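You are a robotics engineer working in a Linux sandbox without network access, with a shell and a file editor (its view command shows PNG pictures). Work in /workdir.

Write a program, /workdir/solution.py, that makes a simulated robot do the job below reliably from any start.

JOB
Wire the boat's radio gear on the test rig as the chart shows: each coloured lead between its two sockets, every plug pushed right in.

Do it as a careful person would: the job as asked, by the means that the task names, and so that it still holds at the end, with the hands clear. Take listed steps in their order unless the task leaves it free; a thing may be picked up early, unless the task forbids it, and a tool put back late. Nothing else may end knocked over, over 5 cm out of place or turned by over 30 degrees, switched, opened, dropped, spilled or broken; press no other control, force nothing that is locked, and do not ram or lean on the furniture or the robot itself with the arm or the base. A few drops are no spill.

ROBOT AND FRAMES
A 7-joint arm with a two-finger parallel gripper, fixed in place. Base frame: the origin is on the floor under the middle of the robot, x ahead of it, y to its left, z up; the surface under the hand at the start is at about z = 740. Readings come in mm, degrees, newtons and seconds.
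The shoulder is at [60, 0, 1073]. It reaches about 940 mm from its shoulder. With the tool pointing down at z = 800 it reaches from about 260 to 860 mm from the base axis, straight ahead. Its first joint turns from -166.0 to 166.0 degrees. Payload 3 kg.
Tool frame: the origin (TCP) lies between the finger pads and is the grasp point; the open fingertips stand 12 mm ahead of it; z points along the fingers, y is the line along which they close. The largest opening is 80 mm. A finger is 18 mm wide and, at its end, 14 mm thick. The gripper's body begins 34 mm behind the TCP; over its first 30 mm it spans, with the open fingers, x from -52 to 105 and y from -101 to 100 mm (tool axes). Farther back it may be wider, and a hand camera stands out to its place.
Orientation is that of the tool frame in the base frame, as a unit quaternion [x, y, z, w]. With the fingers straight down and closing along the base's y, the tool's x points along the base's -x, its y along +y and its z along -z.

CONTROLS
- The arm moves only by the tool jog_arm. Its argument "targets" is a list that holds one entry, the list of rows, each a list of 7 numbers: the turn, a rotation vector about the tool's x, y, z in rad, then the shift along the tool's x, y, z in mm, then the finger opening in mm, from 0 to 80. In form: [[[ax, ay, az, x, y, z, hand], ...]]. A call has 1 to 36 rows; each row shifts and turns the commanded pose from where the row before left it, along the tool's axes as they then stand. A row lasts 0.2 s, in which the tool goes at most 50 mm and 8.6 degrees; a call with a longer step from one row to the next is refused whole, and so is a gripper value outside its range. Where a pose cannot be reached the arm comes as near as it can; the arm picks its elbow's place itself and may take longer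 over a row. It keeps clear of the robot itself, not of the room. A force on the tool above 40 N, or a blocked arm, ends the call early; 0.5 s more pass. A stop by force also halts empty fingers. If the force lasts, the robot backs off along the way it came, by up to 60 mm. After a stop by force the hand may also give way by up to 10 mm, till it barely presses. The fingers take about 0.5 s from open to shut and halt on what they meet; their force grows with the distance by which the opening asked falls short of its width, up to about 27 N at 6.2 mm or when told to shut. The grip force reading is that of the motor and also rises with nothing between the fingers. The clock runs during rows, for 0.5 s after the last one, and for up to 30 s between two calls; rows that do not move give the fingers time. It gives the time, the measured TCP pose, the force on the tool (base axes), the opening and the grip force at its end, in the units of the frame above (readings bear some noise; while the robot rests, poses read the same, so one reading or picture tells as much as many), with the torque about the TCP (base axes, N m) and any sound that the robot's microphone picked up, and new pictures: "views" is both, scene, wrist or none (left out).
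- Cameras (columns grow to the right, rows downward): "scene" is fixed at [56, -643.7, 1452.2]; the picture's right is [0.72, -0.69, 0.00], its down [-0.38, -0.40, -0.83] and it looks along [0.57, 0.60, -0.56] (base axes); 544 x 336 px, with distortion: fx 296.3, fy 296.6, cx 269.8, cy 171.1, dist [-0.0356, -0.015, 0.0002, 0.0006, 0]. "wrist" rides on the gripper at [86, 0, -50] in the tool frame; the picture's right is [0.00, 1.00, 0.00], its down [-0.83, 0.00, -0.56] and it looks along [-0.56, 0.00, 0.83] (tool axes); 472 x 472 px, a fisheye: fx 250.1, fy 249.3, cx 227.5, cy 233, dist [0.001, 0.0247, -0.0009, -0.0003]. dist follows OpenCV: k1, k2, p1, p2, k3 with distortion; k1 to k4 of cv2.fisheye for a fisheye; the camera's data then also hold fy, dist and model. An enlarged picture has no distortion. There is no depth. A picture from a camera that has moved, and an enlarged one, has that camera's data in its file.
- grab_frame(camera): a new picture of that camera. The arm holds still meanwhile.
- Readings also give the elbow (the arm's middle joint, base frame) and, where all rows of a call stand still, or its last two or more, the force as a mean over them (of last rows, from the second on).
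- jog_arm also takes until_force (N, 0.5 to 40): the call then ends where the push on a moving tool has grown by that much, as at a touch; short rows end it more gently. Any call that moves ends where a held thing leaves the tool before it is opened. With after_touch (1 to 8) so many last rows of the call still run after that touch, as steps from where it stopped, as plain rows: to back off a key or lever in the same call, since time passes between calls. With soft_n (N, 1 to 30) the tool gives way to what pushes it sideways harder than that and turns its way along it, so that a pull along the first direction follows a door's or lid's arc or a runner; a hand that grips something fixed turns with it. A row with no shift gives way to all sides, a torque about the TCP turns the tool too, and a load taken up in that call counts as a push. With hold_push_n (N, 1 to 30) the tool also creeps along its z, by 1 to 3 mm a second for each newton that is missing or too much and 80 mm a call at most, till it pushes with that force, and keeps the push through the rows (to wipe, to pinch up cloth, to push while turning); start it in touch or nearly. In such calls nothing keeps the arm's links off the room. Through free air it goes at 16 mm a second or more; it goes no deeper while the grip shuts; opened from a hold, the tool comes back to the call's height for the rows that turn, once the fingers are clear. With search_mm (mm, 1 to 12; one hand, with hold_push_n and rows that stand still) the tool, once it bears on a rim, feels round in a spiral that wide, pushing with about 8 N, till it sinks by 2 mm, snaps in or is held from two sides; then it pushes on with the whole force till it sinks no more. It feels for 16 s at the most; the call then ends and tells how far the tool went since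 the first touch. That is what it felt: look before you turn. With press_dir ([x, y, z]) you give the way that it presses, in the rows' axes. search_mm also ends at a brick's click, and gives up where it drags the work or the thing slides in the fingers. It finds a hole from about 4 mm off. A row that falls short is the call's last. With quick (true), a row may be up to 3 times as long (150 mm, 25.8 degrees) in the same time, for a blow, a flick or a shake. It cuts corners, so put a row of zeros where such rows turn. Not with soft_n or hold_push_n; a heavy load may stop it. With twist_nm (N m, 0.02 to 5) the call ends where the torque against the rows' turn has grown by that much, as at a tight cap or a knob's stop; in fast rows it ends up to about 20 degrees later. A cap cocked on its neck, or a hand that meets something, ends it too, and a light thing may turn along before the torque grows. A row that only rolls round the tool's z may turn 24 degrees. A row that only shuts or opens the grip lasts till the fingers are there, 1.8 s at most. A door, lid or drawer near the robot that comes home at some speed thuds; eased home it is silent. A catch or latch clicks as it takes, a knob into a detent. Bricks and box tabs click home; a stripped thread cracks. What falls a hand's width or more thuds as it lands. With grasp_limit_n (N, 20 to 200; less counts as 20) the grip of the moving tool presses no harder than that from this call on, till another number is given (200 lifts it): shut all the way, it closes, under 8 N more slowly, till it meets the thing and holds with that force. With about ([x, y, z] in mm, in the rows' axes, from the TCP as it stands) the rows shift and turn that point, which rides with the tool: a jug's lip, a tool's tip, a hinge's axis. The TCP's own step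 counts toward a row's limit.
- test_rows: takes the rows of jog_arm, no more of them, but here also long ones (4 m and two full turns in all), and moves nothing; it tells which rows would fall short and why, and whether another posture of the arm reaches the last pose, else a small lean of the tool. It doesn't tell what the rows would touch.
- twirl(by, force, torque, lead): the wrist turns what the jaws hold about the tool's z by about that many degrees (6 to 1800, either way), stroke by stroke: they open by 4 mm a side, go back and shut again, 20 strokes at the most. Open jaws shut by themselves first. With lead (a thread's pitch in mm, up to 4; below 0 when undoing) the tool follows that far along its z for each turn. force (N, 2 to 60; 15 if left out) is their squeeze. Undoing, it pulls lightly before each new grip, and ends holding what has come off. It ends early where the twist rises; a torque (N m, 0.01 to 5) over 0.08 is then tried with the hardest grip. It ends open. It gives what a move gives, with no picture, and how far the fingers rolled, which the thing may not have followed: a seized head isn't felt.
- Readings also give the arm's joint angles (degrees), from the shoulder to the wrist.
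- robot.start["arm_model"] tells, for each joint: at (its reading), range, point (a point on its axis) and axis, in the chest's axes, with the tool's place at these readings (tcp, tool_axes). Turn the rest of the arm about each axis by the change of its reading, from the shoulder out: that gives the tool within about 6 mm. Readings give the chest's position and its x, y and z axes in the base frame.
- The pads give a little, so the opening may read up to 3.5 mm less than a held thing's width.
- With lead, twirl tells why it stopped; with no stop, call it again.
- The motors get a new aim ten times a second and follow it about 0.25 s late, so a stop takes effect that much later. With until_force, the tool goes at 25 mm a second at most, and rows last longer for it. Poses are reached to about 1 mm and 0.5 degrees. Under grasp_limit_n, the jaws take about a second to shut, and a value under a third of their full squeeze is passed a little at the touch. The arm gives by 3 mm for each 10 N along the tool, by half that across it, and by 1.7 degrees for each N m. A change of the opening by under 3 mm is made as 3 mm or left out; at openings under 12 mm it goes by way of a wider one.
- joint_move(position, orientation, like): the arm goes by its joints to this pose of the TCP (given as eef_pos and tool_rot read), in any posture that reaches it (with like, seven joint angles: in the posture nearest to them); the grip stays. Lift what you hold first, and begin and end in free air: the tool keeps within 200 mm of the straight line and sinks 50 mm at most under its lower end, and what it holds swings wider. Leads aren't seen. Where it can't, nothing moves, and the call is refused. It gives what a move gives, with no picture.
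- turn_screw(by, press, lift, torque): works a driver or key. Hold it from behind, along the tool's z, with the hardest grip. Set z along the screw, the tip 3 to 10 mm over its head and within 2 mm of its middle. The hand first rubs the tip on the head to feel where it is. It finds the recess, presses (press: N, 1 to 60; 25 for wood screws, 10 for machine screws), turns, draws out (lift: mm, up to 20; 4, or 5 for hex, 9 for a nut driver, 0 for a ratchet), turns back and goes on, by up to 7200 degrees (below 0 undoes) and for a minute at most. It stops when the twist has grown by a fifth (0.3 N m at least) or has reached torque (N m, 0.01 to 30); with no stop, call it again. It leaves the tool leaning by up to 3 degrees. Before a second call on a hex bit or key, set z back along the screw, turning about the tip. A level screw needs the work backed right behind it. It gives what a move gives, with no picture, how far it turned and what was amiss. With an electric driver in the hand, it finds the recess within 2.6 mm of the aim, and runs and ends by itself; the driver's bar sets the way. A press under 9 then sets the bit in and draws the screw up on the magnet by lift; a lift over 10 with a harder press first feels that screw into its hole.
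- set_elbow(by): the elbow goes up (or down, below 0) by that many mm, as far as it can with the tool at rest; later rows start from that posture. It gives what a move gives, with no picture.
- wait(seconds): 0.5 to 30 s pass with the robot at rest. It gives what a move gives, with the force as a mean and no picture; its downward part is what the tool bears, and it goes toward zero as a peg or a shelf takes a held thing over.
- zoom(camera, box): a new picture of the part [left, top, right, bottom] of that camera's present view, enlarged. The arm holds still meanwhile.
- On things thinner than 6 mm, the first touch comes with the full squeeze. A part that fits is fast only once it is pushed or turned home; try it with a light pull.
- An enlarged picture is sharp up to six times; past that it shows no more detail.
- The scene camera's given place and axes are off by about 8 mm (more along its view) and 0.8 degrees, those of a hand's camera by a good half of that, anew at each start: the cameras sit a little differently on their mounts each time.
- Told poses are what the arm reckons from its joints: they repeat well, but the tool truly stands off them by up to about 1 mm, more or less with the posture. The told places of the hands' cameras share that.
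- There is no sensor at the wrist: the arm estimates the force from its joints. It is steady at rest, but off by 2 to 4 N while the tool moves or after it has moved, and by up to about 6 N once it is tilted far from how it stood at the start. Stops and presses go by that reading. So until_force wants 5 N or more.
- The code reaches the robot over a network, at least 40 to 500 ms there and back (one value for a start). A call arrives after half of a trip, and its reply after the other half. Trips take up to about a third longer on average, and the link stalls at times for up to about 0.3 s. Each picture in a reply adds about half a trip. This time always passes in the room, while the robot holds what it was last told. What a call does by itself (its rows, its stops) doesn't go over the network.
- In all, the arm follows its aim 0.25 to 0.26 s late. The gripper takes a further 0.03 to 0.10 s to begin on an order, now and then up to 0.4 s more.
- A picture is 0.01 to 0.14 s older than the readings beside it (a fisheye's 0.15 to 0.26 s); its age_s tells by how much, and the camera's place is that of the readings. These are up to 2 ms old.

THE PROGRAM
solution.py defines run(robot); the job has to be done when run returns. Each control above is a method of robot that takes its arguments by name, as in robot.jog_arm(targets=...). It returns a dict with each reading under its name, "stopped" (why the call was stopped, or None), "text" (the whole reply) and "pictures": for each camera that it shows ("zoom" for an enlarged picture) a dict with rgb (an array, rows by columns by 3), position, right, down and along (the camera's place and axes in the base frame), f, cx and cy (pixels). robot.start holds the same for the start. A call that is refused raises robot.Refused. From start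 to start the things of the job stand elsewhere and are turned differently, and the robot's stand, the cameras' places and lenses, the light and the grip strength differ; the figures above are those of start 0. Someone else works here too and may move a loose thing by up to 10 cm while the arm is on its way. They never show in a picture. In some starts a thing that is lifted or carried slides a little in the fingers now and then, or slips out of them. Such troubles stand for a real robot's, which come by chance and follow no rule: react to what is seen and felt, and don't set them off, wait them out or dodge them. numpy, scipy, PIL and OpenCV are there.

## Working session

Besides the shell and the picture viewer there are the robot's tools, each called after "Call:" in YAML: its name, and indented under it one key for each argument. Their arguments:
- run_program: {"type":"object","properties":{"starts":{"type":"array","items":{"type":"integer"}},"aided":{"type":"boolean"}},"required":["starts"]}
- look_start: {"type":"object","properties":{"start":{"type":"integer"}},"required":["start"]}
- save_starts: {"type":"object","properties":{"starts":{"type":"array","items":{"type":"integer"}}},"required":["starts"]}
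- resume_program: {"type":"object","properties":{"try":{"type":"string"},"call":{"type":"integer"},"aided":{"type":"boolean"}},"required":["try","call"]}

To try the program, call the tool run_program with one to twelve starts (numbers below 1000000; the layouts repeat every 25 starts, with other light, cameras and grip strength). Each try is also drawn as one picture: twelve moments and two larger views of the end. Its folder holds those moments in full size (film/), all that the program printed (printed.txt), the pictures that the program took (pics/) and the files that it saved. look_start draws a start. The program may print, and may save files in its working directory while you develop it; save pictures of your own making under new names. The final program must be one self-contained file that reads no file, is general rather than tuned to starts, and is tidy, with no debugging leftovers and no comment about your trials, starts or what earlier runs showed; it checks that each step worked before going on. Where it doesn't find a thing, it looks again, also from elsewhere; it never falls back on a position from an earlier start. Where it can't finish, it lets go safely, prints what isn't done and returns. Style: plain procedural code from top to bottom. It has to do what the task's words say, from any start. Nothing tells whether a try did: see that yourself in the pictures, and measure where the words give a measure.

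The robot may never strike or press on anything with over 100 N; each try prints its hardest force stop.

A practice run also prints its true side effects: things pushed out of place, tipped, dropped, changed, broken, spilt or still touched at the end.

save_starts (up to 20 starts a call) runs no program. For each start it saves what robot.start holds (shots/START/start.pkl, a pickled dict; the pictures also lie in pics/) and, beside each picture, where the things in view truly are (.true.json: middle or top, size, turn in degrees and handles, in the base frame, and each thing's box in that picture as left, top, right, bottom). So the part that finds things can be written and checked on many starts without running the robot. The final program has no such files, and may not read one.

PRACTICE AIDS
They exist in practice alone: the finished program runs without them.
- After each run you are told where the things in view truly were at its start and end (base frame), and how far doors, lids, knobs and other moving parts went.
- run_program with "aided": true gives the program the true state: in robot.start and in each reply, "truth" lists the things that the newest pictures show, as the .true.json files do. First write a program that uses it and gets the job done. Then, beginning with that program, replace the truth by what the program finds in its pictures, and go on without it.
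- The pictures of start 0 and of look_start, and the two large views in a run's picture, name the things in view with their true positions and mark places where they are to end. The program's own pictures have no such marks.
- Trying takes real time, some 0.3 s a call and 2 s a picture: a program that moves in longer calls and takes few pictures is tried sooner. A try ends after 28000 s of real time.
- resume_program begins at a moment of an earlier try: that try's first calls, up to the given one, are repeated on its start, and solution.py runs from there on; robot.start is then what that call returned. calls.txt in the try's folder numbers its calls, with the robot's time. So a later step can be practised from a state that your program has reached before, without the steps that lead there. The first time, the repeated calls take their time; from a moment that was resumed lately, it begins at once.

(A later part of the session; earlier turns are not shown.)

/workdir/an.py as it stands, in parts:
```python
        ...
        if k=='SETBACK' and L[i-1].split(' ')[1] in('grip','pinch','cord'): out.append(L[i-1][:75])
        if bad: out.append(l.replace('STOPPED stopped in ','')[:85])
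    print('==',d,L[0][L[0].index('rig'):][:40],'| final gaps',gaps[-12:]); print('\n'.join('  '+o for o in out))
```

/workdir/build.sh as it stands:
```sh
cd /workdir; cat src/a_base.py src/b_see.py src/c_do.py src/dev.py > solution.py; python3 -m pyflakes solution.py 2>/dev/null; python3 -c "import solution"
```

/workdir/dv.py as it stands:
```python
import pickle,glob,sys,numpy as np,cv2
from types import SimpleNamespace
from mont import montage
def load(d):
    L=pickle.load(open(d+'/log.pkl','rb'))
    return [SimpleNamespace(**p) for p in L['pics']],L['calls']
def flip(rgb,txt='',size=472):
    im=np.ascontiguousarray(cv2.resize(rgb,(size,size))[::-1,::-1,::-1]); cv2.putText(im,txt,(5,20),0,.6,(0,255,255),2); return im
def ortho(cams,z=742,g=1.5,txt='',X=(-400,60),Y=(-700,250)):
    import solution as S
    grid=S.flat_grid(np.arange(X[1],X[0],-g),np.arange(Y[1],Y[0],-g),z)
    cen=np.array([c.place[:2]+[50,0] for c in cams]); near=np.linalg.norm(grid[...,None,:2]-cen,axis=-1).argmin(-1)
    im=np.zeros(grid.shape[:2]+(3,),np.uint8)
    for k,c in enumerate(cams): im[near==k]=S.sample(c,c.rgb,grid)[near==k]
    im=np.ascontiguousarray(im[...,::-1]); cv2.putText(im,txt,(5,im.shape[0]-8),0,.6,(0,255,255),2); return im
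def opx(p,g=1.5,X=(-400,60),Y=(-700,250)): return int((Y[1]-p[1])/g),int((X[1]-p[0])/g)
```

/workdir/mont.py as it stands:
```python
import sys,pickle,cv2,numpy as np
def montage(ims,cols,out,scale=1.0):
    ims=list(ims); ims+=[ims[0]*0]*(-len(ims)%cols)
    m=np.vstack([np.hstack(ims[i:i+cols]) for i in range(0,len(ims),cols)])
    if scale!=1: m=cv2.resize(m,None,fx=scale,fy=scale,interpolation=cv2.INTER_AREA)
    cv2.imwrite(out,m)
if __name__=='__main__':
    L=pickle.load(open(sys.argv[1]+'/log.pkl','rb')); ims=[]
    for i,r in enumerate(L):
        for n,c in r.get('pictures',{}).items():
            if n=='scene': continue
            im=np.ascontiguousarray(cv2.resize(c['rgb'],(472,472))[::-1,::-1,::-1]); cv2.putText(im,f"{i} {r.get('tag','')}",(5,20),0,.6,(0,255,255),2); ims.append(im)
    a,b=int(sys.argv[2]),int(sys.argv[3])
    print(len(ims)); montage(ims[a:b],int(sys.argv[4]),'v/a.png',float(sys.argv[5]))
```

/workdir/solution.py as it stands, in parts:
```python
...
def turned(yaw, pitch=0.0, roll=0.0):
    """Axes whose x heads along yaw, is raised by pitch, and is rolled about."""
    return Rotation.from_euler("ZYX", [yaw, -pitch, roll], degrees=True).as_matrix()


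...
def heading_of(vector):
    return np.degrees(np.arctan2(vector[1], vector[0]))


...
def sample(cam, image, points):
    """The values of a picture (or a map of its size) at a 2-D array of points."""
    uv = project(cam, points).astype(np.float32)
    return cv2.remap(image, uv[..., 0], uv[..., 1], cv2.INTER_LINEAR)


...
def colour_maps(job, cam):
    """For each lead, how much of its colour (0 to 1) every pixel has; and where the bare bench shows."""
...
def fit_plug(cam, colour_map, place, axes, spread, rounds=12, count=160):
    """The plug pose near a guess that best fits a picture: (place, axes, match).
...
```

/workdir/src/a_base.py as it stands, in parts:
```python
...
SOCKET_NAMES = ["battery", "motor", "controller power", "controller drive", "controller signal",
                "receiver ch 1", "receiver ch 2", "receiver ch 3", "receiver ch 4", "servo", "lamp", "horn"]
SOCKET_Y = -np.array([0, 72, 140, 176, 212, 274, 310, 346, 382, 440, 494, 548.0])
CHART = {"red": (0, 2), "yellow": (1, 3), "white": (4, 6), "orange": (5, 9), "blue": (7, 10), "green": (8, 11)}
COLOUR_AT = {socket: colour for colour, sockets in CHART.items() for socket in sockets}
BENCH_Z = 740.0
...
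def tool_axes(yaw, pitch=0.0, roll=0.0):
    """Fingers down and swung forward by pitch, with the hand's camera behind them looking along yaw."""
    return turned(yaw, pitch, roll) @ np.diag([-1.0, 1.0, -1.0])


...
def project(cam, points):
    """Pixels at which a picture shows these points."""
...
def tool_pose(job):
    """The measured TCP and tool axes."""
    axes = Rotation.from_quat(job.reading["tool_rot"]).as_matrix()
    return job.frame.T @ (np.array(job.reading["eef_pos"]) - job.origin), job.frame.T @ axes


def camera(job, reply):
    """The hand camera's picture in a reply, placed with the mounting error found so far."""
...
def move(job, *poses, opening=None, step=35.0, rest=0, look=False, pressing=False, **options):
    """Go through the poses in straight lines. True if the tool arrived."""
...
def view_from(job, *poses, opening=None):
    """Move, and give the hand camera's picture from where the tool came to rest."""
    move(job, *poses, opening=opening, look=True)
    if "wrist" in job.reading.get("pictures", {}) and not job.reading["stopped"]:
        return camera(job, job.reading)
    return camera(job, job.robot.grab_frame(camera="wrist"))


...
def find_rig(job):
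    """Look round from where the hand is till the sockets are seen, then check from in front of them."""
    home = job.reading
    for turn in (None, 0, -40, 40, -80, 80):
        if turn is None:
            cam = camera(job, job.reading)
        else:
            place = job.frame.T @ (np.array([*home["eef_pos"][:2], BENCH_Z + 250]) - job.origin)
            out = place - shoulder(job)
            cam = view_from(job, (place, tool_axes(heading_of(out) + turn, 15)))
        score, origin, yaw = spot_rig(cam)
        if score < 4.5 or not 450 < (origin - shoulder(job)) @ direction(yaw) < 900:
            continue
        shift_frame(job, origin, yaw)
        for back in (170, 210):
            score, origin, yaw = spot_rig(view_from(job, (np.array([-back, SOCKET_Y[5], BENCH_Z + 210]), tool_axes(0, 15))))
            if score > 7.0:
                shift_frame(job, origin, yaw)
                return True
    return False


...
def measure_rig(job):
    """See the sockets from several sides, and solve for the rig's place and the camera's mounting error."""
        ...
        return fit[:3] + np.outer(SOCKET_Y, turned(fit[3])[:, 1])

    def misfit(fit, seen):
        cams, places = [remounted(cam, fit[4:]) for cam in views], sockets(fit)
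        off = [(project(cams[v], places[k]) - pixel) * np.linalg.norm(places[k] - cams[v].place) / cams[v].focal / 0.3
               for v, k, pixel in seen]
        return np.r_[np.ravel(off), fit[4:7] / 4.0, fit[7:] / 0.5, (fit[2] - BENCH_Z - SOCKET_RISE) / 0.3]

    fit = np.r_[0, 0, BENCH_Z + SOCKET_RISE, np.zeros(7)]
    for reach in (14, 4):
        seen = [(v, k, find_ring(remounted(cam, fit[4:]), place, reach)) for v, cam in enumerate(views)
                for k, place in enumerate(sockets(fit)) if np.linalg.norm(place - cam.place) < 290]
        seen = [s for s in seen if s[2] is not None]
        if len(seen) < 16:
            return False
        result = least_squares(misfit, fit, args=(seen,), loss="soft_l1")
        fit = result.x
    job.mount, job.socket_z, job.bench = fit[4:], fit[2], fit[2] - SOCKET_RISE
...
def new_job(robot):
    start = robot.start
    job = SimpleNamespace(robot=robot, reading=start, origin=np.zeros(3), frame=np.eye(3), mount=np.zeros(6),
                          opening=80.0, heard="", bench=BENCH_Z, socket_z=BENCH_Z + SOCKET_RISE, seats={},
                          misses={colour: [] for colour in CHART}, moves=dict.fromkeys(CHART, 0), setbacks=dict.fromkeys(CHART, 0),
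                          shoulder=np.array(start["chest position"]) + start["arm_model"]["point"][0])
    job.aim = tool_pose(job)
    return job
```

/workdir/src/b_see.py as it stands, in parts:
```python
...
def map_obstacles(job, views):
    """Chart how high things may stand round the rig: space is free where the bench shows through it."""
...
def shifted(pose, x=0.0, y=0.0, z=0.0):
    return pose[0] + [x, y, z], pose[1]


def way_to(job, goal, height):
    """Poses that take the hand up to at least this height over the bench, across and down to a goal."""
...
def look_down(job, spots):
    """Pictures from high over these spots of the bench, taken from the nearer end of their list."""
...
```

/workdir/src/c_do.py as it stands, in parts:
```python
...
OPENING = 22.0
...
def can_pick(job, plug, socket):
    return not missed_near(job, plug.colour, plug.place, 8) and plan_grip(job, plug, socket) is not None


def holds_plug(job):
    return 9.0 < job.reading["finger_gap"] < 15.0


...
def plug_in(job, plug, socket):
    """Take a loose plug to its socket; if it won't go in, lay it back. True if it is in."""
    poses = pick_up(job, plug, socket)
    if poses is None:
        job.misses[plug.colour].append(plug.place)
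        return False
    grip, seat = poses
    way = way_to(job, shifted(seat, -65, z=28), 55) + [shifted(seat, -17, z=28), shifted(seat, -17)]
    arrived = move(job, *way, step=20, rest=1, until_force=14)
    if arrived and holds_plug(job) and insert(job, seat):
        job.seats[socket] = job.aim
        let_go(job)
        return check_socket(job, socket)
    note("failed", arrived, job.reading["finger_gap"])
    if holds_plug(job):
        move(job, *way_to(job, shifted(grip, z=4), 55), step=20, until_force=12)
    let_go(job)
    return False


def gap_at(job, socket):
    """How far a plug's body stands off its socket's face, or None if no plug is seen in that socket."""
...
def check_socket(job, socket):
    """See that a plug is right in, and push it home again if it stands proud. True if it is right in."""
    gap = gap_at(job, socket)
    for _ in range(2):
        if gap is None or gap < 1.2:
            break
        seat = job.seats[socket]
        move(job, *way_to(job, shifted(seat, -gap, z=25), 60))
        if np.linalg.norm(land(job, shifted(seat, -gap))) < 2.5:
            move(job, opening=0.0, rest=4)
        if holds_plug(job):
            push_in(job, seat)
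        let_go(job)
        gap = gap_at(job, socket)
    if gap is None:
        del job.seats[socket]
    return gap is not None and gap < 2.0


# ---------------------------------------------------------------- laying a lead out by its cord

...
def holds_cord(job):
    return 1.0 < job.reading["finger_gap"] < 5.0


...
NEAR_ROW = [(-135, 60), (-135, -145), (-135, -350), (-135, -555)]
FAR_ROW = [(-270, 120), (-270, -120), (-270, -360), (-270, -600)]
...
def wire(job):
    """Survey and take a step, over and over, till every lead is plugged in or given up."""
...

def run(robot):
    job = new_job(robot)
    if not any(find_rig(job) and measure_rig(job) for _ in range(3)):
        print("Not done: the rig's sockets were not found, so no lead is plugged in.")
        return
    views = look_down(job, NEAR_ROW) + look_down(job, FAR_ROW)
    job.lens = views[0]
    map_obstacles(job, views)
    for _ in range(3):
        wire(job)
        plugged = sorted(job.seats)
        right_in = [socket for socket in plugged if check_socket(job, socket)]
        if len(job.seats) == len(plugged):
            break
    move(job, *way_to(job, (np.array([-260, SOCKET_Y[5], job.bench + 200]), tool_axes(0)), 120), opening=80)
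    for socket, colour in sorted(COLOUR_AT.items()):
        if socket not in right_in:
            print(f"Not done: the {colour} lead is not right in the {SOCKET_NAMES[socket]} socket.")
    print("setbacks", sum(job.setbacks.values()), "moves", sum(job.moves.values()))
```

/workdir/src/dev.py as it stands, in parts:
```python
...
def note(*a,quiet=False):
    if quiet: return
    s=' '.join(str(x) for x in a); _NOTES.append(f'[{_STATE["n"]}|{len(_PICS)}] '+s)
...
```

```bash
cd /workdir && grep -v " cross " runs/012_start6/notes.txt | awk -F'[][|]' '$2>=236 && $2<=345' | sed 's/STOPPED stopped in //; s/; the commanded pose is now the measured one//' | cut -c1-200
```

```text
[237|101] pinch [-0.2  0.2  0.4] 3.2
[239|101] lay True 3.2 [-315. -120.  758.] 90
[247|105] SCENE [4, 5, 6, 7, 8, 9, 10, 11] r78(-166,-99,15|0.73) y79(-184,-77,8|0.70)(-182,-165,-7|0.66)
[247|105] PLAN r2.3:yr y0.0:
[249|106] close yellow [ 1.1  0.3 -0.3] [-6.  2. -2.] -7 0.8
[252|106] grip False [ 0.4  0.  -0.1] 12.4 28.7 stretch 497 [ -6. -10.   0.]
[254|106] row 5: it sank and bears again, or is held from two sides
[254|106] push [ 4.9 -1.1 -2.9]  12.4 [1.3, 1.7, 1.3]  it sank and bears again, or is held from t stretch 648
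[255|106] push [ 4.2 -1.1 -2.7]  12.4 None  stretch 648
[257|106] failed True 12.4
[260|106] SETBACK yellow
[265|110] SCENE [4, 5, 6, 7, 8, 9, 10, 11] r79(-167,-98,16|0.75)(-216,-170,-18|0.75) y79(-189,-64,27|0.71)(-184,-165,-6|0.60)
[265|110] PLAN r1.3:y y0.0:
[267|111] close yellow [ 2.9 -0.3 -0.3] [-6.  3. -1.] -6 0.8
[270|111] grip False [-0.5  0.5  0.7] 12.4 28.9 stretch 497 [ -6. -10.  -0.]
[272|111] row 5: it sank and bears again, or is held from two sides
[272|111] push [ 4.  -0.9 -2.3]  12.4 [1.1, 2.2, 3.6]  it sank and bears again, or is held from t stretch 647
[273|111] push [ 3.3 -0.9 -2.1]  12.4 None  stretch 647
[275|111] failed True 12.4
[278|111] SETBACK yellow
[283|115] SCENE [4, 5, 6, 7, 8, 9, 10, 11] r79(-168,-99,16|0.74)(-215,-172,-15|0.47) y79(-186,-59,29|0.70)(-187,-166,-7|0.62)
[283|115] PLAN r1.3:y y0.0:
[285|116] close yellow [ 7.6 -0.4 -0.2] [-8.  2.  0.] -7 0.8
[288|116] grip False [-0.3  0.4  0.2] 12.4 28.9 stretch 498 [ -8. -10.   0.]
[290|116] row 5: it sank and bears again, or is held from two sides
[290|116] push [ 4.2 -1.1 -3.6]  12.4 [0.5, 1.7, 3.3]  it sank and bears again, or is held from t stretch 647
[291|116] push [ 3.2 -1.1 -3.4]  12.4 None  stretch 647
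[293|116] failed True 12.4
[296|116] SETBACK yellow
[301|120] SCENE [4, 5, 6, 7, 8, 9, 10, 11] r79(-167,-99,15|0.76)(-216,-170,-18|0.79) y79(-181,-56,27|0.70)(-188,-166,-9|0.64)
[301|120] PLAN r1.3:y y3.1:
[303|121] cord yellow [-308. -113.  743.] 74 1.0 -0.2
[306|121] pinch [-0.3  0.1  2. ] 2.0
[308|121] lay True 1.8 [-313. -260.  758.] 90
[316|125] SCENE [4, 5, 6, 7, 8, 9, 10, 11] r79(-165,-100,15|0.74)(-213,-175,-19|0.81) y79(-187,-232,-2|0.67)(-181,-310,-11|0.65)
[316|125] PLAN r0.3: y3.9:
[318|126] close red [-0.2  1.   0.6] [15. -1.  1.] 15 0.73
[321|126] grip False [ 0.2 -0.3 -0.1] 12.4 29.1 stretch 531 [ 15. -10.   0.]
[323|126] row 5: it sank and bears again, or is held from two sides
[323|126] push [ 0.1 -1.   0.1] snap 12.4 [5.3, 5.3, 0.4]  it sank and bears again, or is held from t stretch 709
[327|127] gap 0 -0.1 [-0.3  0.5  0. ] 0.68
[331|131] SCENE [0, 4, 5, 6, 7, 8, 9, 10, 11] r71(-188,-133,-99|0.72) y79(-187,-232,-2|0.68)(-181,-310,-10|0.63)
[331|131] PLAN r-10.0: y3.9:
[333|132] close red [-0.   0.5  0.1] [-100.   -3.    0.] -99 0.68
[336|132] grip False [ 0.5  0.1 -0.6] 12.4 29.3 stretch 551 [-100.  -10.    0.]
[338|132] row 5: it sank and bears again, or is held from two sides
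[338|132] push [ 0.3 -1.1  0.5] snap 12.4 [5.1, 5.3, 0.3]  it sank and bears again, or is held from t stretch 657
[342|133] gap 2 0.1 [-1.6  0.2 -0. ] 0.58
```

```bash
cd /workdir && python3 -c "
from dv import *
P,C=load('runs/012_start6')
ims=[flip(P[i].rgb,str(i)) for i in (105,110,115,125)]
montage(ims,4,'v/a.png',1)
for n in (252,253,254,255,256): print(n, C[n-1][0], {k:v for k,v in C[n-1][2].items() if k in('eef_pos','contact_force','wrist_torque','finger_gap','heard','stopped')})
"
```

```text
252 jog_arm {'stopped': None, 'eef_pos': [322.3, 539.3, 755.3], 'contact_force': [1.1, 0.4, 1.8], 'wrist_torque': [-0.03, 0.13, -0.04], 'finger_gap': 12.4}
253 jog_arm {'stopped': None, 'eef_pos': [438.8, 639.5, 772.4], 'contact_force': [0.9, 0.4, 1.6], 'wrist_torque': [0.06, 0.14, 0.05], 'finger_gap': 12.4}
254 jog_arm {'stopped': 'stopped in row 5: it sank and bears again, or is held from two sides; the commanded pose is now the measured one', 'eef_pos': [446.4, 648.6, 775.0], 'contact_force': [-3.2, -3.6, 2.4], 'wrist_torque': [0.18, 0.08, -0.15], 'finger_gap': 12.4}
255 jog_arm {'stopped': None, 'eef_pos': [446.9, 649.1, 774.8], 'contact_force': [-15.8, -22.7, 7.6], 'wrist_torque': [0.1, 0.23, -0.19], 'finger_gap': 12.4}
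256 jog_arm {'stopped': None, 'eef_pos': [442.6, 645.3, 774.1], 'contact_force': [2.1, 1.0, -0.1], 'wrist_torque': [0.08, 0.35, -0.18], 'finger_gap': 12.4}
```

View /workdir/v/a.png

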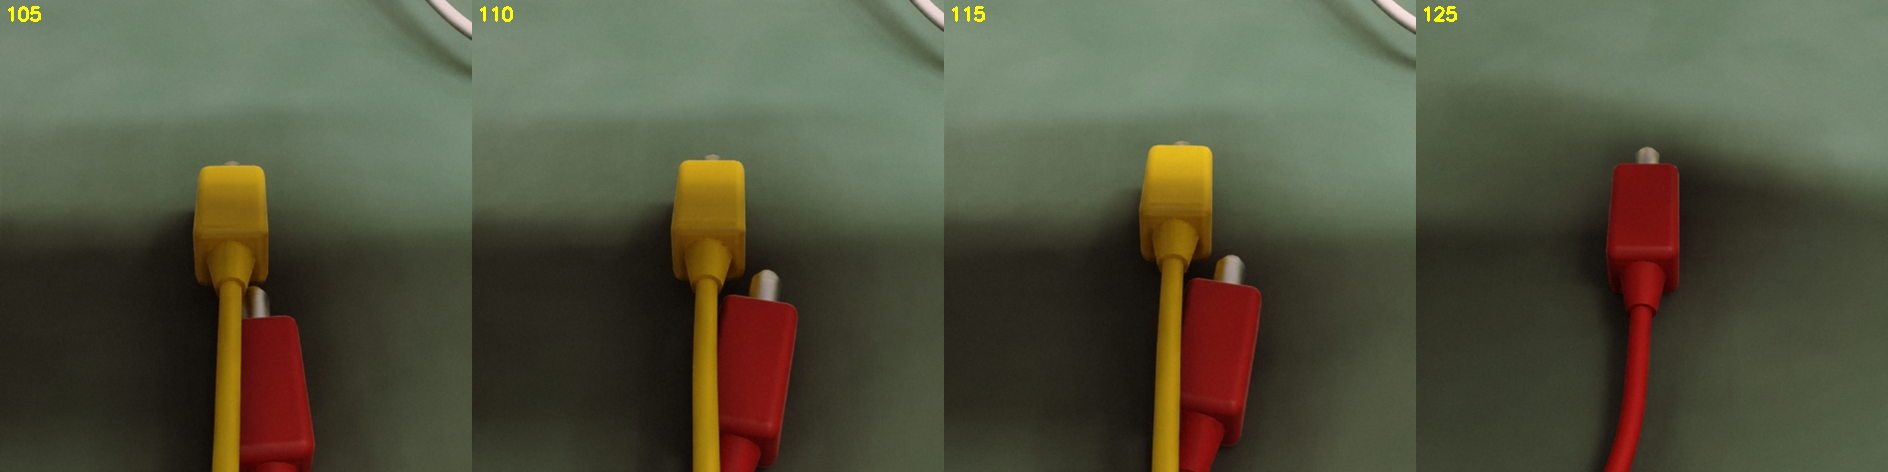

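```bash
cd /workdir && cat > pitch.py <<'EOF'
from dv import *
import solution as S, re
from scipy.spatial.transform import Rotation
from multiprocessing import Pool
def job_for(P,i):
    job=SimpleNamespace(bench=P[i].bench)
    for c in P[:i][::-1]:
        if c.fisheye is not None and c.place[2]>c.bench+170:
            S.colour_maps(job,c); break
    return job
def one(d):
    P,C=load(d); out=[]
    for l in open(d+'/notes.txt'):
        m=re.match(r'\[(\d+)\|(\d+)\] close (\w+) \[.*?\] \[(.*?)\] (\S+) (\S+)',l)
        if not m: continue
        i=int(m[2])-1; cam=P[i]; job=job_for(P,i); col=m[3]; yaw=float(m[4].split()[0])
        ray=cam.axes@np.r_[(np.array(cam.rgb.shape[1::-1])/2-cam.centre)/cam.focal,1]
        p=cam.place+ray*(job.bench+6.5-cam.place[2])/ray[2]
        mp=S.colour_maps(job,cam)[col]
        a=S.fit_plug(cam,mp,p,S.turned(yaw),[3,3,.6,8,3,4],14,200)
        res=[]
        for pit in (-8,-4,0,4,8,12,16,20,25):
            q=a[0].copy(); q[2]=job.bench+6.5*np.cos(np.radians(pit))+9.7*abs(np.sin(np.radians(pit)))
            b=S.fit_plug(cam,mp,q,S.turned(S.heading_of(a[1][:,0]),-pit),[2,1,0,3,0,3],8,100)
            res.append(b[2])
        b=S.fit_plug(cam,mp,a[0],a[1],[2,1,1,3,9,3],14,200)
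        out.append(f"{d[5:]} {m[1]} {col[0]} a {Rotation.from_matrix(a[1]).as_euler('ZYX',degrees=True)[1]:.0f} {a[2]:.2f} b {Rotation.from_matrix(b[1]).as_euler('ZYX',degrees=True)[1]:.0f} z{b[0][2]-job.bench:.1f} {b[2]:.2f} best {(-8,-4,0,4,8,12,16,20,25)[int(np.argmax(res))]} "+' '.join(f'{r*100:.0f}' for r in res))
    return out
if __name__=='__main__':
    for o in Pool(4).map(one,sys.argv[1:]): print('\n'.join(o))
EOF
nproc; time python3 pitch.py runs/012_start6 runs/012_start5 runs/012_start23
```

```text
2
012_start6 54 b a -2 0.73 b -11 z7.3 0.76 best -8 75 73 71 68 65 61 59 57 57
012_start6 69 b a -2 0.73 b -11 z7.2 0.76 best -8 75 73 71 67 66 62 59 57 57
012_start6 99 g a -2 0.75 b -12 z6.1 0.77 best -8 74 74 73 70 66 62 59 56 53
012_start6 114 g a -2 0.75 b -11 z6.4 0.78 best -8 75 74 73 70 66 61 58 54 54
012_start6 159 w a -4 0.69 b -12 z7.5 0.72 best -8 70 69 66 65 63 58 55 55 55
012_start6 174 w a -3 0.66 b -7 z6.7 0.66 best -4 65 66 65 65 62 58 55 53 55
012_start6 204 o a -2 0.74 b -11 z7.6 0.78 best -8 76 74 72 69 68 65 58 56 56
012_start6 219 o a -2 0.76 b -11 z7.7 0.80 best -8 78 76 73 70 68 65 58 58 58
012_start6 249 y a -1 0.76 b -2 z6.0 0.76 best 0 71 75 75 73 72 69 64 60 58
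012_start6 267 y a 1 0.74 b 0 z6.6 0.73 best -4 72 74 73 74 73 69 64 59 56
012_start6 285 y a -1 0.73 b -4 z6.2 0.74 best 4 71 73 74 74 73 69 64 60 58
012_start6 318 r a -1 0.73 b -12 z7.3 0.76 best -8 75 73 71 69 67 64 58 56 55
012_start6 333 r a -3 0.69 b -12 z6.4 0.72 best -8 70 69 68 65 62 58 54 51 50
012_start6 363 y a -3 0.72 b -10 z8.0 0.76 best -8 74 72 68 66 65 63 58 56 57
012_start6 378 y a -2 0.73 b -10 z8.3 0.78 best -8 76 72 70 68 67 65 62 57 57
012_start5 40 g a -4 0.73 b -14 z6.6 0.76 best -8 73 73 71 67 64 61 56 53 52
012_start5 55 g a -2 0.78 b -12 z6.5 0.81 best -8 79 78 76 73 68 64 60 58 57
012_start5 85 b a -4 0.73 b -13 z7.6 0.77 best -8 75 73 69 68 66 63 57 56 55
012_start5 100 b a -3 0.74 b -13 z7.6 0.78 best -8 76 74 70 68 67 63 58 58 58
012_start5 162 o a -2 0.75 b -10 z7.3 0.78 best -8 77 75 73 71 69 66 60 58 58
012_start5 177 o a -7 0.74 b -8 z7.1 0.74 best -8 74 73 69 70 67 63 59 53 53
012_start5 193 w a -3 0.76 b -11 z8.1 0.79 best -8 78 76 71 71 70 66 59 58 57
012_start5 208 w a 5 0.52 b 14 z6.0 0.58 best 16 45 47 48 50 52 53 54 53 52
012_start5 219 w a -1 0.56 b -17 z7.3 0.60 best -8 58 56 54 53 51 47 42 39 43
012_start5 241 w a 0 0.70 b 2 z8.1 0.71 best -4 68 69 68 68 67 64 60 59 56
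012_start5 271 r a -2 0.74 b -11 z7.0 0.76 best -8 76 74 72 70 67 64 59 56 56
012_start5 287 r a -2 0.76 b -11 z7.5 0.79 best -8 78 76 74 71 69 65 59 57 57
012_start5 317 y a -2 0.70 b -13 z7.2 0.73 best -8 72 70 68 64 63 61 56 55 55
012_start5 332 y a -4 0.68 b -12 z6.4 0.70 best -8 68 68 67 65 62 58 56 50 49
012_start23 39 w a 3 0.58 b 4 z5.6 0.59 best 4 52 55 57 57 56 54 52 50 49
012_start23 50 b a -3 0.69 b -13 z7.0 0.73 best -8 71 69 68 61 60 57 56 55 57
012_start23 65 b a -6 0.77 b -12 z6.6 0.79 best -8 77 75 73 69 66 61 58 57 58
012_start23 95 g a -3 0.76 b -13 z5.8 0.80 best -4 75 76 73 70 64 62 57 57 56
012_start23 110 g a -1 0.77 b -12 z5.8 0.81 best -8 77 76 77 73 66 61 58 58 58
012_start23 140 w a -2 0.67 b -4 z5.8 0.67 best 0 64 66 67 64 62 59 55 53 55
012_start23 155 w a -2 0.75 b -6 z7.5 0.76 best -8 75 75 72 69 66 63 60 60 59
012_start23 201 o a -4 0.78 b -11 z6.7 0.81 best -4 77 78 75 71 66 62 58 59 58
012_start23 216 o a -2 0.77 b -12 z7.0 0.81 best -8 79 77 74 70 69 64 58 59 58
012_start23 246 y a -5 0.73 b -13 z7.1 0.76 best -8 74 72 69 65 64 60 56 56 57
012_start23 261 y a -4 0.74 b -12 z7.6 0.77 best -8 76 74 70 68 67 64 57 57 58
012_start23 291 r a -2 0.76 b -12 z6.0 0.79 best -8 77 76 75 71 66 61 58 57 57
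012_start23 306 r a -3 0.78 b -13 z6.8 0.81 best -4 78 78 76 71 68 59 59 58 59
real	0m10.743s
user	0m19.747s
sys	0m0.865s
```

```bash
cd /workdir && cat > ov.py <<'EOF'
from pitch import *
def overlay(cam,place,axes,size=700):
    points, along, face_a, face_b, radius, length = S.PLUG_EDGES
    places=place[None]; ax=axes[None]
    sight = points - np.einsum("nji,nj->ni", ax, cam.place - places)[:, None]
    out = np.cross(along, sight / np.linalg.norm(sight, axis=2, keepdims=True))
    sz = np.linalg.norm(out, axis=2) + 1e-9
    out *= (np.sign((out * (face_a + face_b)).sum(2)) / sz)[..., None]
    w = ((out * face_a).sum(2) > 0) * ((out * face_b).sum(2) > 0)
    edge = places[:, None] + (points + out * radius[:, None]) @ ax.transpose(0, 2, 1)
    uv=S.project(cam,edge)[0][w[0]]
    c=S.project(cam,place-axes[:,0]*5); h=cam.rgb.shape[0]*0.27; k=size/(2*h)
    M=np.array([[k,0,-(c[0]-h)*k],[0,k,-(c[1]-h)*k]])
    im=cv2.warpAffine(cam.rgb[...,::-1],M,(size,size),flags=cv2.INTER_CUBIC)
    im=np.clip(255*(im/255.)**.6,0,255).astype(np.uint8)
    for u in uv: cv2.circle(im,tuple(int(round(v)) for v in (u-(c-h))*k),2,(255,255,255),-1)
    return np.ascontiguousarray(im[::-1,::-1])
if __name__=='__main__':
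    P,C=load('runs/012_start6'); ims=[]
    for i,col,yaw in ((125,'red',15),(105,'yellow',-6),(55,'green',-80)):
        cam=P[i]; job=job_for(P,i)
        ray=cam.axes@np.r_[(np.array(cam.rgb.shape[1::-1])/2-cam.centre)/cam.focal,1]
        p=cam.place+ray*(job.bench+6.5-cam.place[2])/ray[2]
        mp=S.colour_maps(job,cam)[col]
        a=S.fit_plug(cam,mp,p,S.turned(yaw),[3,3,0,8,0,2],14,200)
        ims.append(overlay(cam,a[0],a[1],600)); print(cam.rgb.shape,cam.place-a[0])
    montage(ims,3,'v/a.png',1)
EOF
python3 ov.py
```

```text
(472, 472, 3) [-87.37941854 -29.23550319 101.33334986]
(472, 472, 3) [-92.05580647   6.68880887 101.25274811]
(472, 472, 3) [-17.78593398  89.10724073 101.15756188]
```

View /workdir/v/a.png

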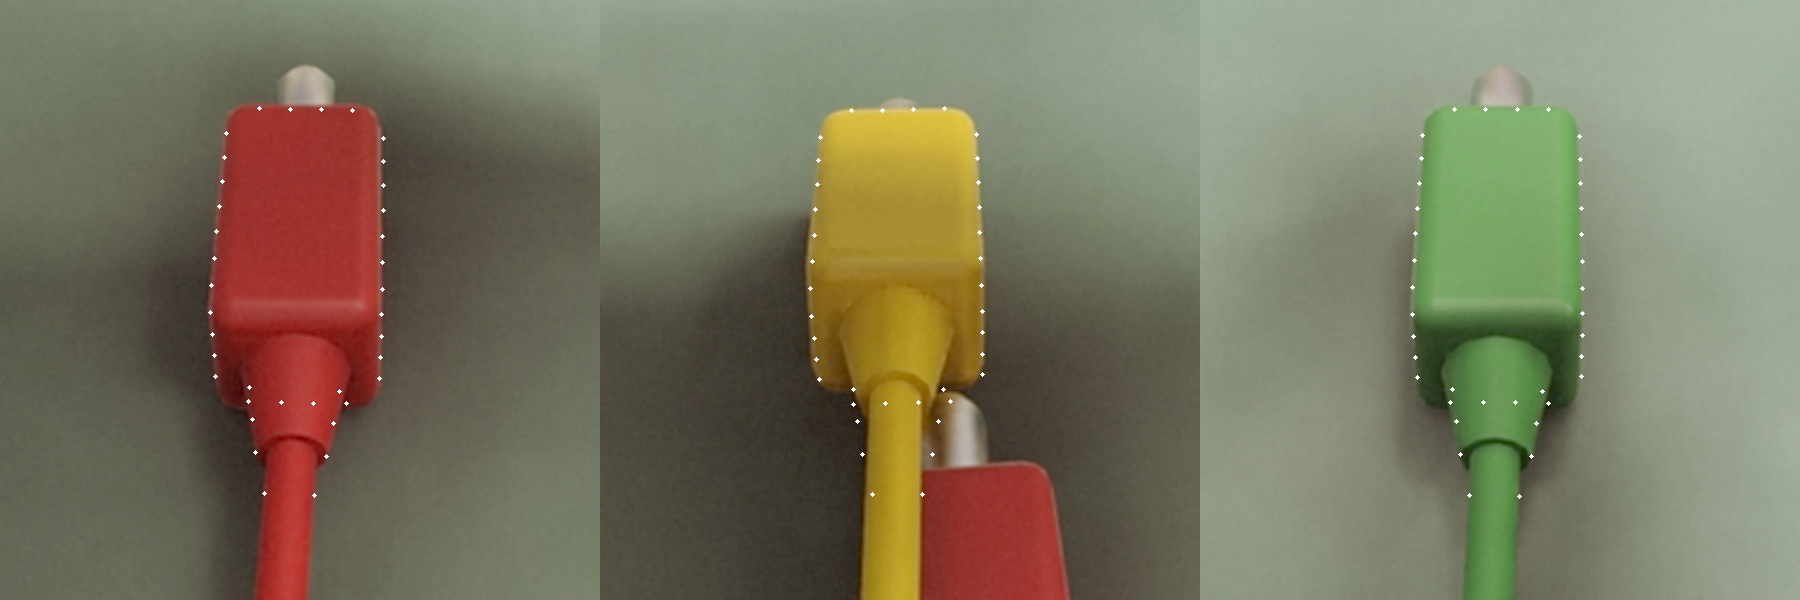

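```bash
cd /workdir && ls shots | tr '\n' ' '; ls shots/3/pics; python3 -c "
import json,glob
for s in (3,7):
  f=sorted(glob.glob(f'shots/{s}/pics/*scene*.true.json'))[0]
  t=json.load(open(f))
  for o in (t if isinstance(t,list) else t.get('things',t)):
    print(s,str({k:v for k,v in o.items() if k!='box'})[:170]) if 'lead' not in o['name'] and 'plug' not in o['name'] else None
"
```

```text
0 1 10 11 12 13 14 15 16 17 18 19 2 20 21 22 23 24 3 4 5 6 7 8 9 000_scene.json
000_scene.png
000_scene.true.json
000_wrist.json
000_wrist.png
000_wrist.true.json
```

```bash
cd /workdir && python3 -c "
import json,glob
for s in (3,7):
  f=sorted(glob.glob(f'shots/{s}/pics/*scene*.true.json'))[0]
  t=json.load(open(f))
  print(type(t), len(t), list(t)[:3] if isinstance(t,dict) else '')
  print(str(t)[:2500] if s==3 else '')
"; cat runs/012_start6/printed.txt | head -30 | cut -c1-300
```

```text
<class 'dict'> 2 ['time_s', 'things']
{'time_s': 0.0, 'things': [{'name': 'red lead', 'centre': [231.0, 581.0, 743.0], 'corners': [[296.0, 602.0, 746.0], [263.0, 641.0, 746.0], [184.0, 569.0, 742.0], [208.0, 537.0, 742.0]], 'top_z': 746.0, 'box': [276, 176, 298, 218]}, {'name': 'red plug', 'centre': [278.0, 654.0, 746.0], 'size': [13.0, 13.0, 42.0], 'yaw': -50.0, 'tilt': 90, 'foot_top_z': [740.0, 753.0], 'box': [294, 218, 300, 233]}, {'name': 'red plug', 'centre': [312.0, 614.0, 746.0], 'size': [13.0, 13.0, 42.0], 'yaw': -50.0, 'tilt': 90, 'foot_top_z': [740.0, 753.0], 'box': [275, 217, 280, 233]}, {'name': 'yellow lead', 'centre': [172.0, 701.0, 743.0], 'corners': [[172.0, 652.0, 742.0], [228.0, 741.0, 746.0], [184.0, 769.0, 746.0], [132.0, 672.0, 742.0]], 'top_z': 746.0, 'box': [320, 188, 353, 232]}, {'name': 'yellow plug', 'centre': [195.0, 785.0, 746.0], 'size': [13.0, 13.0, 42.0], 'yaw':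 -32.0, 'tilt': 90, 'foot_top_z': [740.0, 753.0], 'box': [351, 226, 359, 242]}, {'name': 'yellow plug', 'centre': [238.0, 757.0, 746.0], 'size': [13.0, 13.0, 42.0], 'yaw': -32.0, 'tilt': 90, 'foot_top_z': [740.0, 753.0], 'box': [333, 232, 342, 248]}, {'name': 'white lead', 'centre': [412.0, 417.0, 743.0], 'corners': [[401.0, 371.0, 742.0], [473.0, 449.0, 746.0], [433.0, 482.0, 746.0], [366.0, 393.0, 742.0]], 'top_z': 746.0, 'box': [188, 185, 210, 230]}, {'name': 'white plug', 'centre': [446.0, 497.0, 746.0], 'size': [13.0, 13.0, 42.0], 'yaw': -40.0, 'tilt': 90, 'foot_top_z': [740.0, 753.0], 'box': [207, 226, 214, 242]}, {'name': 'white plug', 'centre': [486.0, 464.0, 746.0], 'size': [13.0, 13.0, 42.0], 'yaw': -40.0, 'tilt': 90, 'foot_top_z': [740.0, 753.0], 'box': [188, 230, 194, 246]}, {'name': 'orange lead', 'centre': [340.0, 574.0, 743.0], 'corners': [[406.0, 592.0, 746.0], [375.0, 633.0, 746.0], [293.0, 561.0, 742.0], [323.0, 529.0, 742.0]], 'top_z': 746.0, 'box': [247, 203, 271, 248]}, {'name': 'orange plug', 'centre': [390.0, 645.0, 746.0], 'size': [13.0, 13.0, 42.0], 'yaw': -53.0, 'tilt': 90, 'foot_top_z': [740.0, 753.0], 'box': [264, 248, 270, 265]}, {'name': 'orange plug', 'centre': [422.0, 604.0, 746.0], 'size': [13.0, 13.0, 42.0], 'yaw': -53.0, 'tilt': 90, 'foot_top_z': [740.0, 753.0], 'box': [244, 247, 250, 264]}, {'name': 'blue lead', 'centre': [599.0, 244.0, 743.0], 'corners': [[587.0, 200.0, 742.0], [663.0, 269.0, 746.0], [627.0, 306.0, 746.0], [552.0, 229.0, 742.0]], 'top_z': 746.0, 'box': [93, 196, 120, 238]}, {'name': 'blue plug', 'centre': [641.0, 320.0, 746.0], 'size': [13.0, 13.0, 42.0
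<class 'dict'> 2 ['time_s', 'things']

setbacks 3 moves 9
```

```bash
cd /workdir && python3 -c "
import json,glob
for s in range(25):
  t=json.load(open(f'shots/{s}/pics/000_scene.true.json'))['things']
  o=[x for x in t if 'lead' not in x['name'] and 'plug' not in x['name']]
  if s==3:
    for x in o: print(str({k:v for k,v in x.items() if k in('name','centre','size','yaw')})[:150])
  else: print(s,[x['name'] for x in o][-4:], len(o))
" | cut -c1-170
```

```text
0 [] 0
1 [] 0
2 [] 0
4 [] 0
5 [] 0
6 [] 0
7 [] 0
8 [] 0
9 [] 0
10 [] 0
11 [] 0
12 [] 0
13 [] 0
14 [] 0
15 [] 0
16 [] 0
17 [] 0
18 [] 0
19 [] 0
20 [] 0
21 [] 0
22 [] 0
23 [] 0
24 [] 0
```

```bash
cd /workdir && python3 -c "
from dv import *
P,C=load('runs/012_start6')
im=ortho(P[8:16],z=740,g=1.2,X=(-460,420),Y=(-900,420))
cv2.imwrite('v/a.png',im)
"
```

```text
(no output)
```

View /workdir/v/a.png

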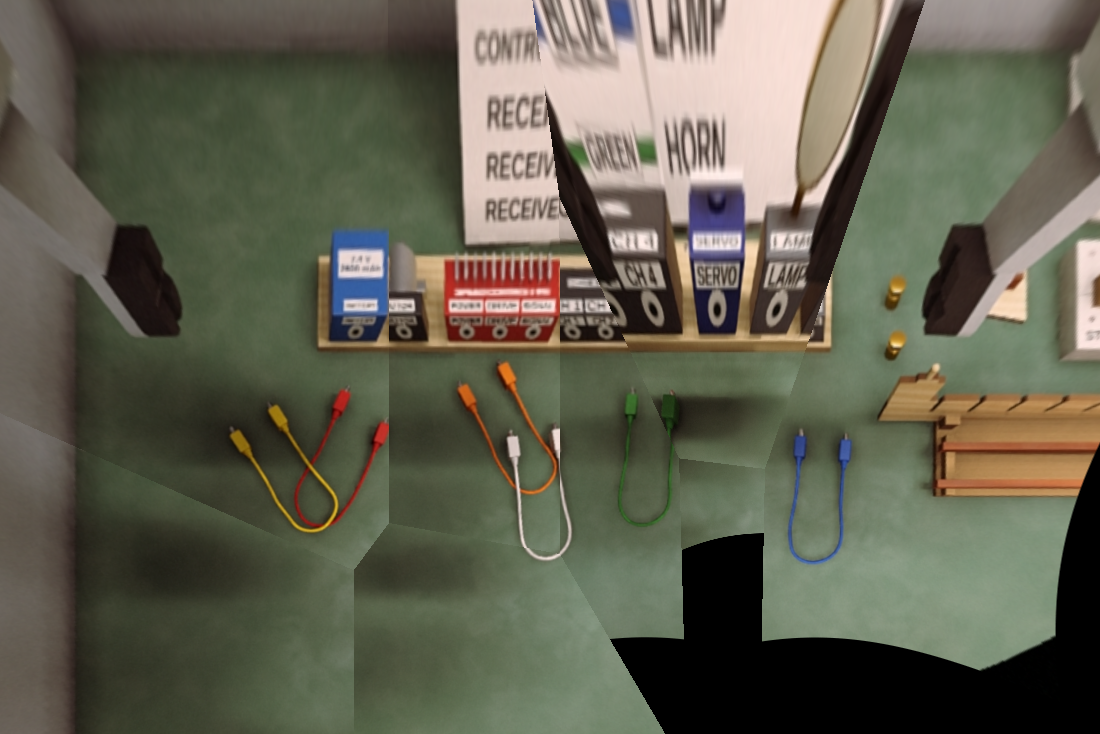

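```bash
cd /workdir && cat > chart.py <<'EOF'
from dv import *
import solution as S
ims=[]
for d in sys.argv[1:]:
    P,C=load(d); cam=P[1]
    # P[1] is in the provisional rig frame
    ys=np.arange(-60,-560,-1.6); zs=np.arange(1030,770,-1.6)
    Z,Y=np.meshgrid(zs,ys,indexing='ij'); G=np.stack([125+0.15*(Z-760),Y,Z],-1)
    im=np.ascontiguousarray(S.sample(cam,cam.rgb,G)[...,::-1]); cv2.putText(im,d.split('start')[1],(3,18),0,.6,(0,0,255),2); ims.append(im)
montage(ims,5,'v/a.png',1)
EOF
python3 chart.py runs/010_* runs/011_* runs/012_* runs/008_start3
```

```text
(no output)
```

View /workdir/v/a.png

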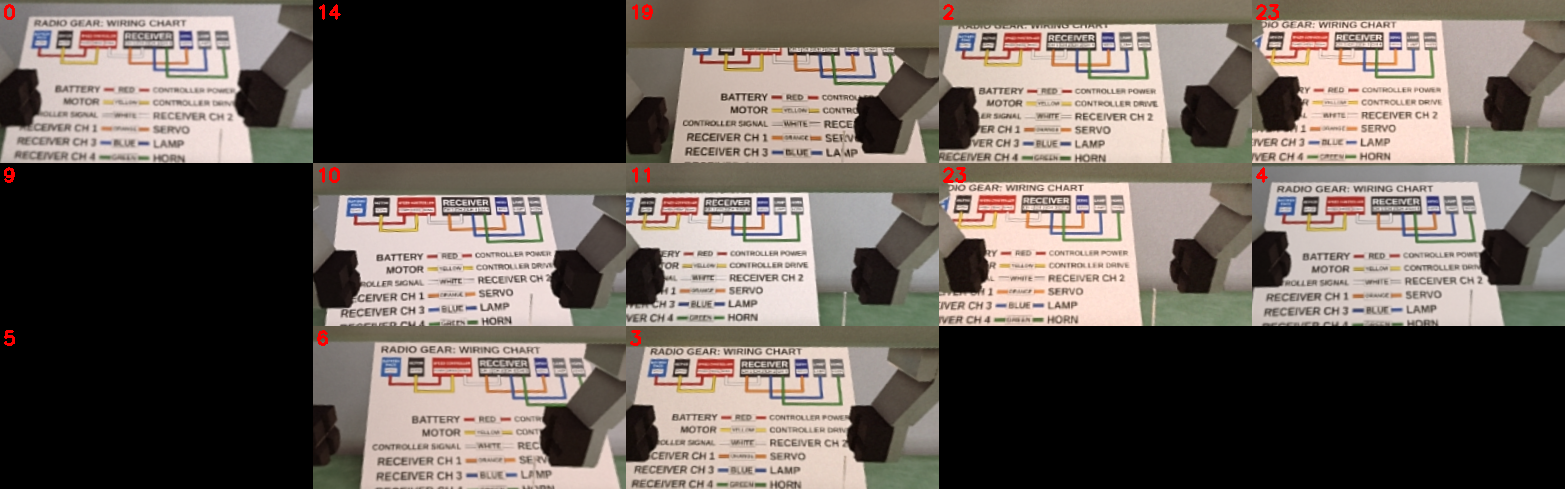

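```bash
cd /workdir && cp -r src old/src_012 && python3 - <<'EOF'
import re
def sub(f,a,b):
    s=open(f).read(); assert s.count(a)==1,(f,a,s.count(a)); open(f,'w').write(s.replace(a,b))
A,B,C='src/a_base.py','src/b_see.py','src/c_do.py'
sub(A,'''    home = job.reading
    for turn in (None, 0, -40, 40, -80, 80):
        if turn is None:
            cam = camera(job, job.reading)
        else:
            place = job.frame.T @ (np.array([*home["eef_pos"][:2], BENCH_Z + 250]) - job.origin)
''','''    home = np.array([*job.robot.start["eef_pos"][:2], BENCH_Z + 250])
    for turn in (None, 0, -40, 40, -80, 80):
        if turn is None:
            cam = view_from(job)
        else:
            place = job.frame.T @ (home - job.origin)
''')
sub(A,'''seats={},
                          misses={colour: [] for colour in CHART}, moves=dict.fromkeys(CHART, 0), setbacks=dict.fromkeys(CHART, 0),
''','''
                          seats={}, right_in=set(), misses={colour: [] for colour in CHART},
                          moves=dict.fromkeys(CHART, 0), setbacks=dict.fromkeys(CHART, 0),
''')
sub(A,'SOCKET_RISE, \n','SOCKET_RISE,\n')
sub(C,'plug.place, 8) and plan_grip','plug.place, 12) and plan_grip')
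sub(C,'''        move(job, *way_to(job, shifted(grip, z=4), 55), step=20, until_force=12)
''','''        move(job, *way_to(job, shifted(grip, z=4), 55), step=20, until_force=12)
        if job.setbacks[plug.colour]:
            job.misses[plug.colour].append(plug.place)
''')
sub(C,'''    gap = gap_at(job, socket)
    for _ in range(2):''','''    job.right_in.discard(socket)
    gap = gap_at(job, socket)
    for _ in range(2):''')
sub(C,'''        del job.seats[socket]
    return gap is not None and gap < 2.0
''','''        del job.seats[socket]
    elif gap < 2.0:
        job.right_in.add(socket)
    return socket in job.right_in
''')
s=open(C).read()
s=s[:s.index('def run(robot):')]+'''def do_job(job):
    if not any(find_rig(job) and measure_rig(job) for _ in range(3)):
        print("The rig's sockets were not found.")
        return
    views = look_down(job, NEAR_ROW) + look_down(job, FAR_ROW)
    job.lens = views[0]
    map_obstacles(job, views)
    for _ in range(3):
        wire(job)
        plugged = sorted(job.seats)
        for socket in plugged:
            check_socket(job, socket)
        if len(job.seats) == len(plugged):
            break
    move(job, *way_to(job, (np.array([-260, SOCKET_Y[5], job.bench + 200]), tool_axes(0)), 120), opening=80)


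def give_up(job):
    """Set down whatever is held, and lift the hand clear."""
    job.aim = tool_pose(job)
    if holds_plug(job) or holds_cord(job):
        move(job, shifted(job.aim, z=job.bench + 18 - job.aim[0][2]), step=10, until_force=9)
    move(job, opening=max(job.opening, OPENING), rest=3)
    move(job, shifted(job.aim, z=max(job.bench + 200 - job.aim[0][2], 0)), step=15)


def run(robot):
    job = new_job(robot)
    try:
        do_job(job)
    except robot.Refused as refusal:
        print(f"The robot refused a call: {refusal}")
        give_up(job)
    for socket, colour in sorted(COLOUR_AT.items()):
        if socket not in job.right_in:
            print(f"Not done: the {colour} lead is not right in the {SOCKET_NAMES[socket]} socket.")
    print("setbacks", sum(job.setbacks.values()), "moves", sum(job.moves.values()))
'''
open(C,'w').write(s)
EOF
cat > clean.sh <<'EOF'
cd /workdir; cat src/a_base.py src/b_see.py src/c_do.py | grep -v '^ *note(' | grep -v '^ *print("setbacks"' > ${1:-clean.py}
EOF
sh clean.sh; awk 'length>120{print FILENAME":"FNR": "length}' clean.py | wc -l; awk 'length>120{print FNR": "$0}' clean.py; python3 -m pyflakes clean.py
```

```text
16
197:                         best = score, middle + (b - a) / span * SOCKET_Y[-1] / 2, np.degrees(np.arctan2(b[0] - a[0], a[1] - b[1]))
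216:             score, origin, yaw = spot_rig(view_from(job, (np.array([-back, SOCKET_Y[5], BENCH_Z + 210]), tool_axes(0, 15))))
478:         solid = cv2.morphologyEx(cv2.morphologyEx(bulky, cv2.MORPH_CLOSE, np.ones((3, 3))), cv2.MORPH_OPEN, np.ones((25, 25)))
542:         across = [(a[0] + t * (b[0] - a[0]), here[1] @ Rotation.from_rotvec(t * turn).as_matrix()) for t in np.linspace(0, 1, 40)]
583:     taken = [cam.place + (seat_of(job, k) - cam.place) * (cam.place[2] - job.bench - PLUG_HALF[2]) / (cam.place[2] - job.socket_z)
594:     """A lead that isn't done: its empty sockets, loose plugs, and points along it with their distance from a loose end."""
653:     """A tool pose with room for the hand at which a held plug (place, axes in the tool's frame) is right in, or None."""
708:     cord_on_top = cords_beside and covered(job, [cam], [colour for colour in CHART if colour != plug.colour], top) > 0.12
773:     place, _, match = fit_plug(cam, colour_maps(job, cam)[COLOUR_AT[socket]], home, np.eye(3), [3, 1, 0.1, 2, 1, 6], 14, 200)
822:     """For a grip at a cord's point i: the heading and length of what will hang, the turn to give it, and where its tip is to lie."""
847:             clutter = covered(job, views, CHART, point + pads @ turned(heading_of(lead.cord[i + 3] - lead.cord[i - 3])).T)
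939:     loose = [other for other in leads if not other.filled and job.moves[other.colour] < 3 and job.setbacks[other.colour] < 4]
942:               ((other.cord[:, 0] > LANE_X + 15) & (other.cord[:, 1] > span.min() - 45) & (other.cord[:, 1] < span.max() + 45)).any()]
943:     better_lane = off_lane(lead) > 100 and abs(free_lane(job, leads, lead) - SOCKET_Y[lead.empty].mean()) < off_lane(lead) - 50
944:     if not first_plug(job, lead) or (job.moves[lead.colour] < 3 and (lead.cord[:, 0].max() > LANE_X + 35 or better_lane)):
983:     colours = [colour for colour, sockets in CHART.items() if not job.seats.keys() >= set(sockets) and job.setbacks[colour] < 12]
python3.13: No module named pyflakes
```

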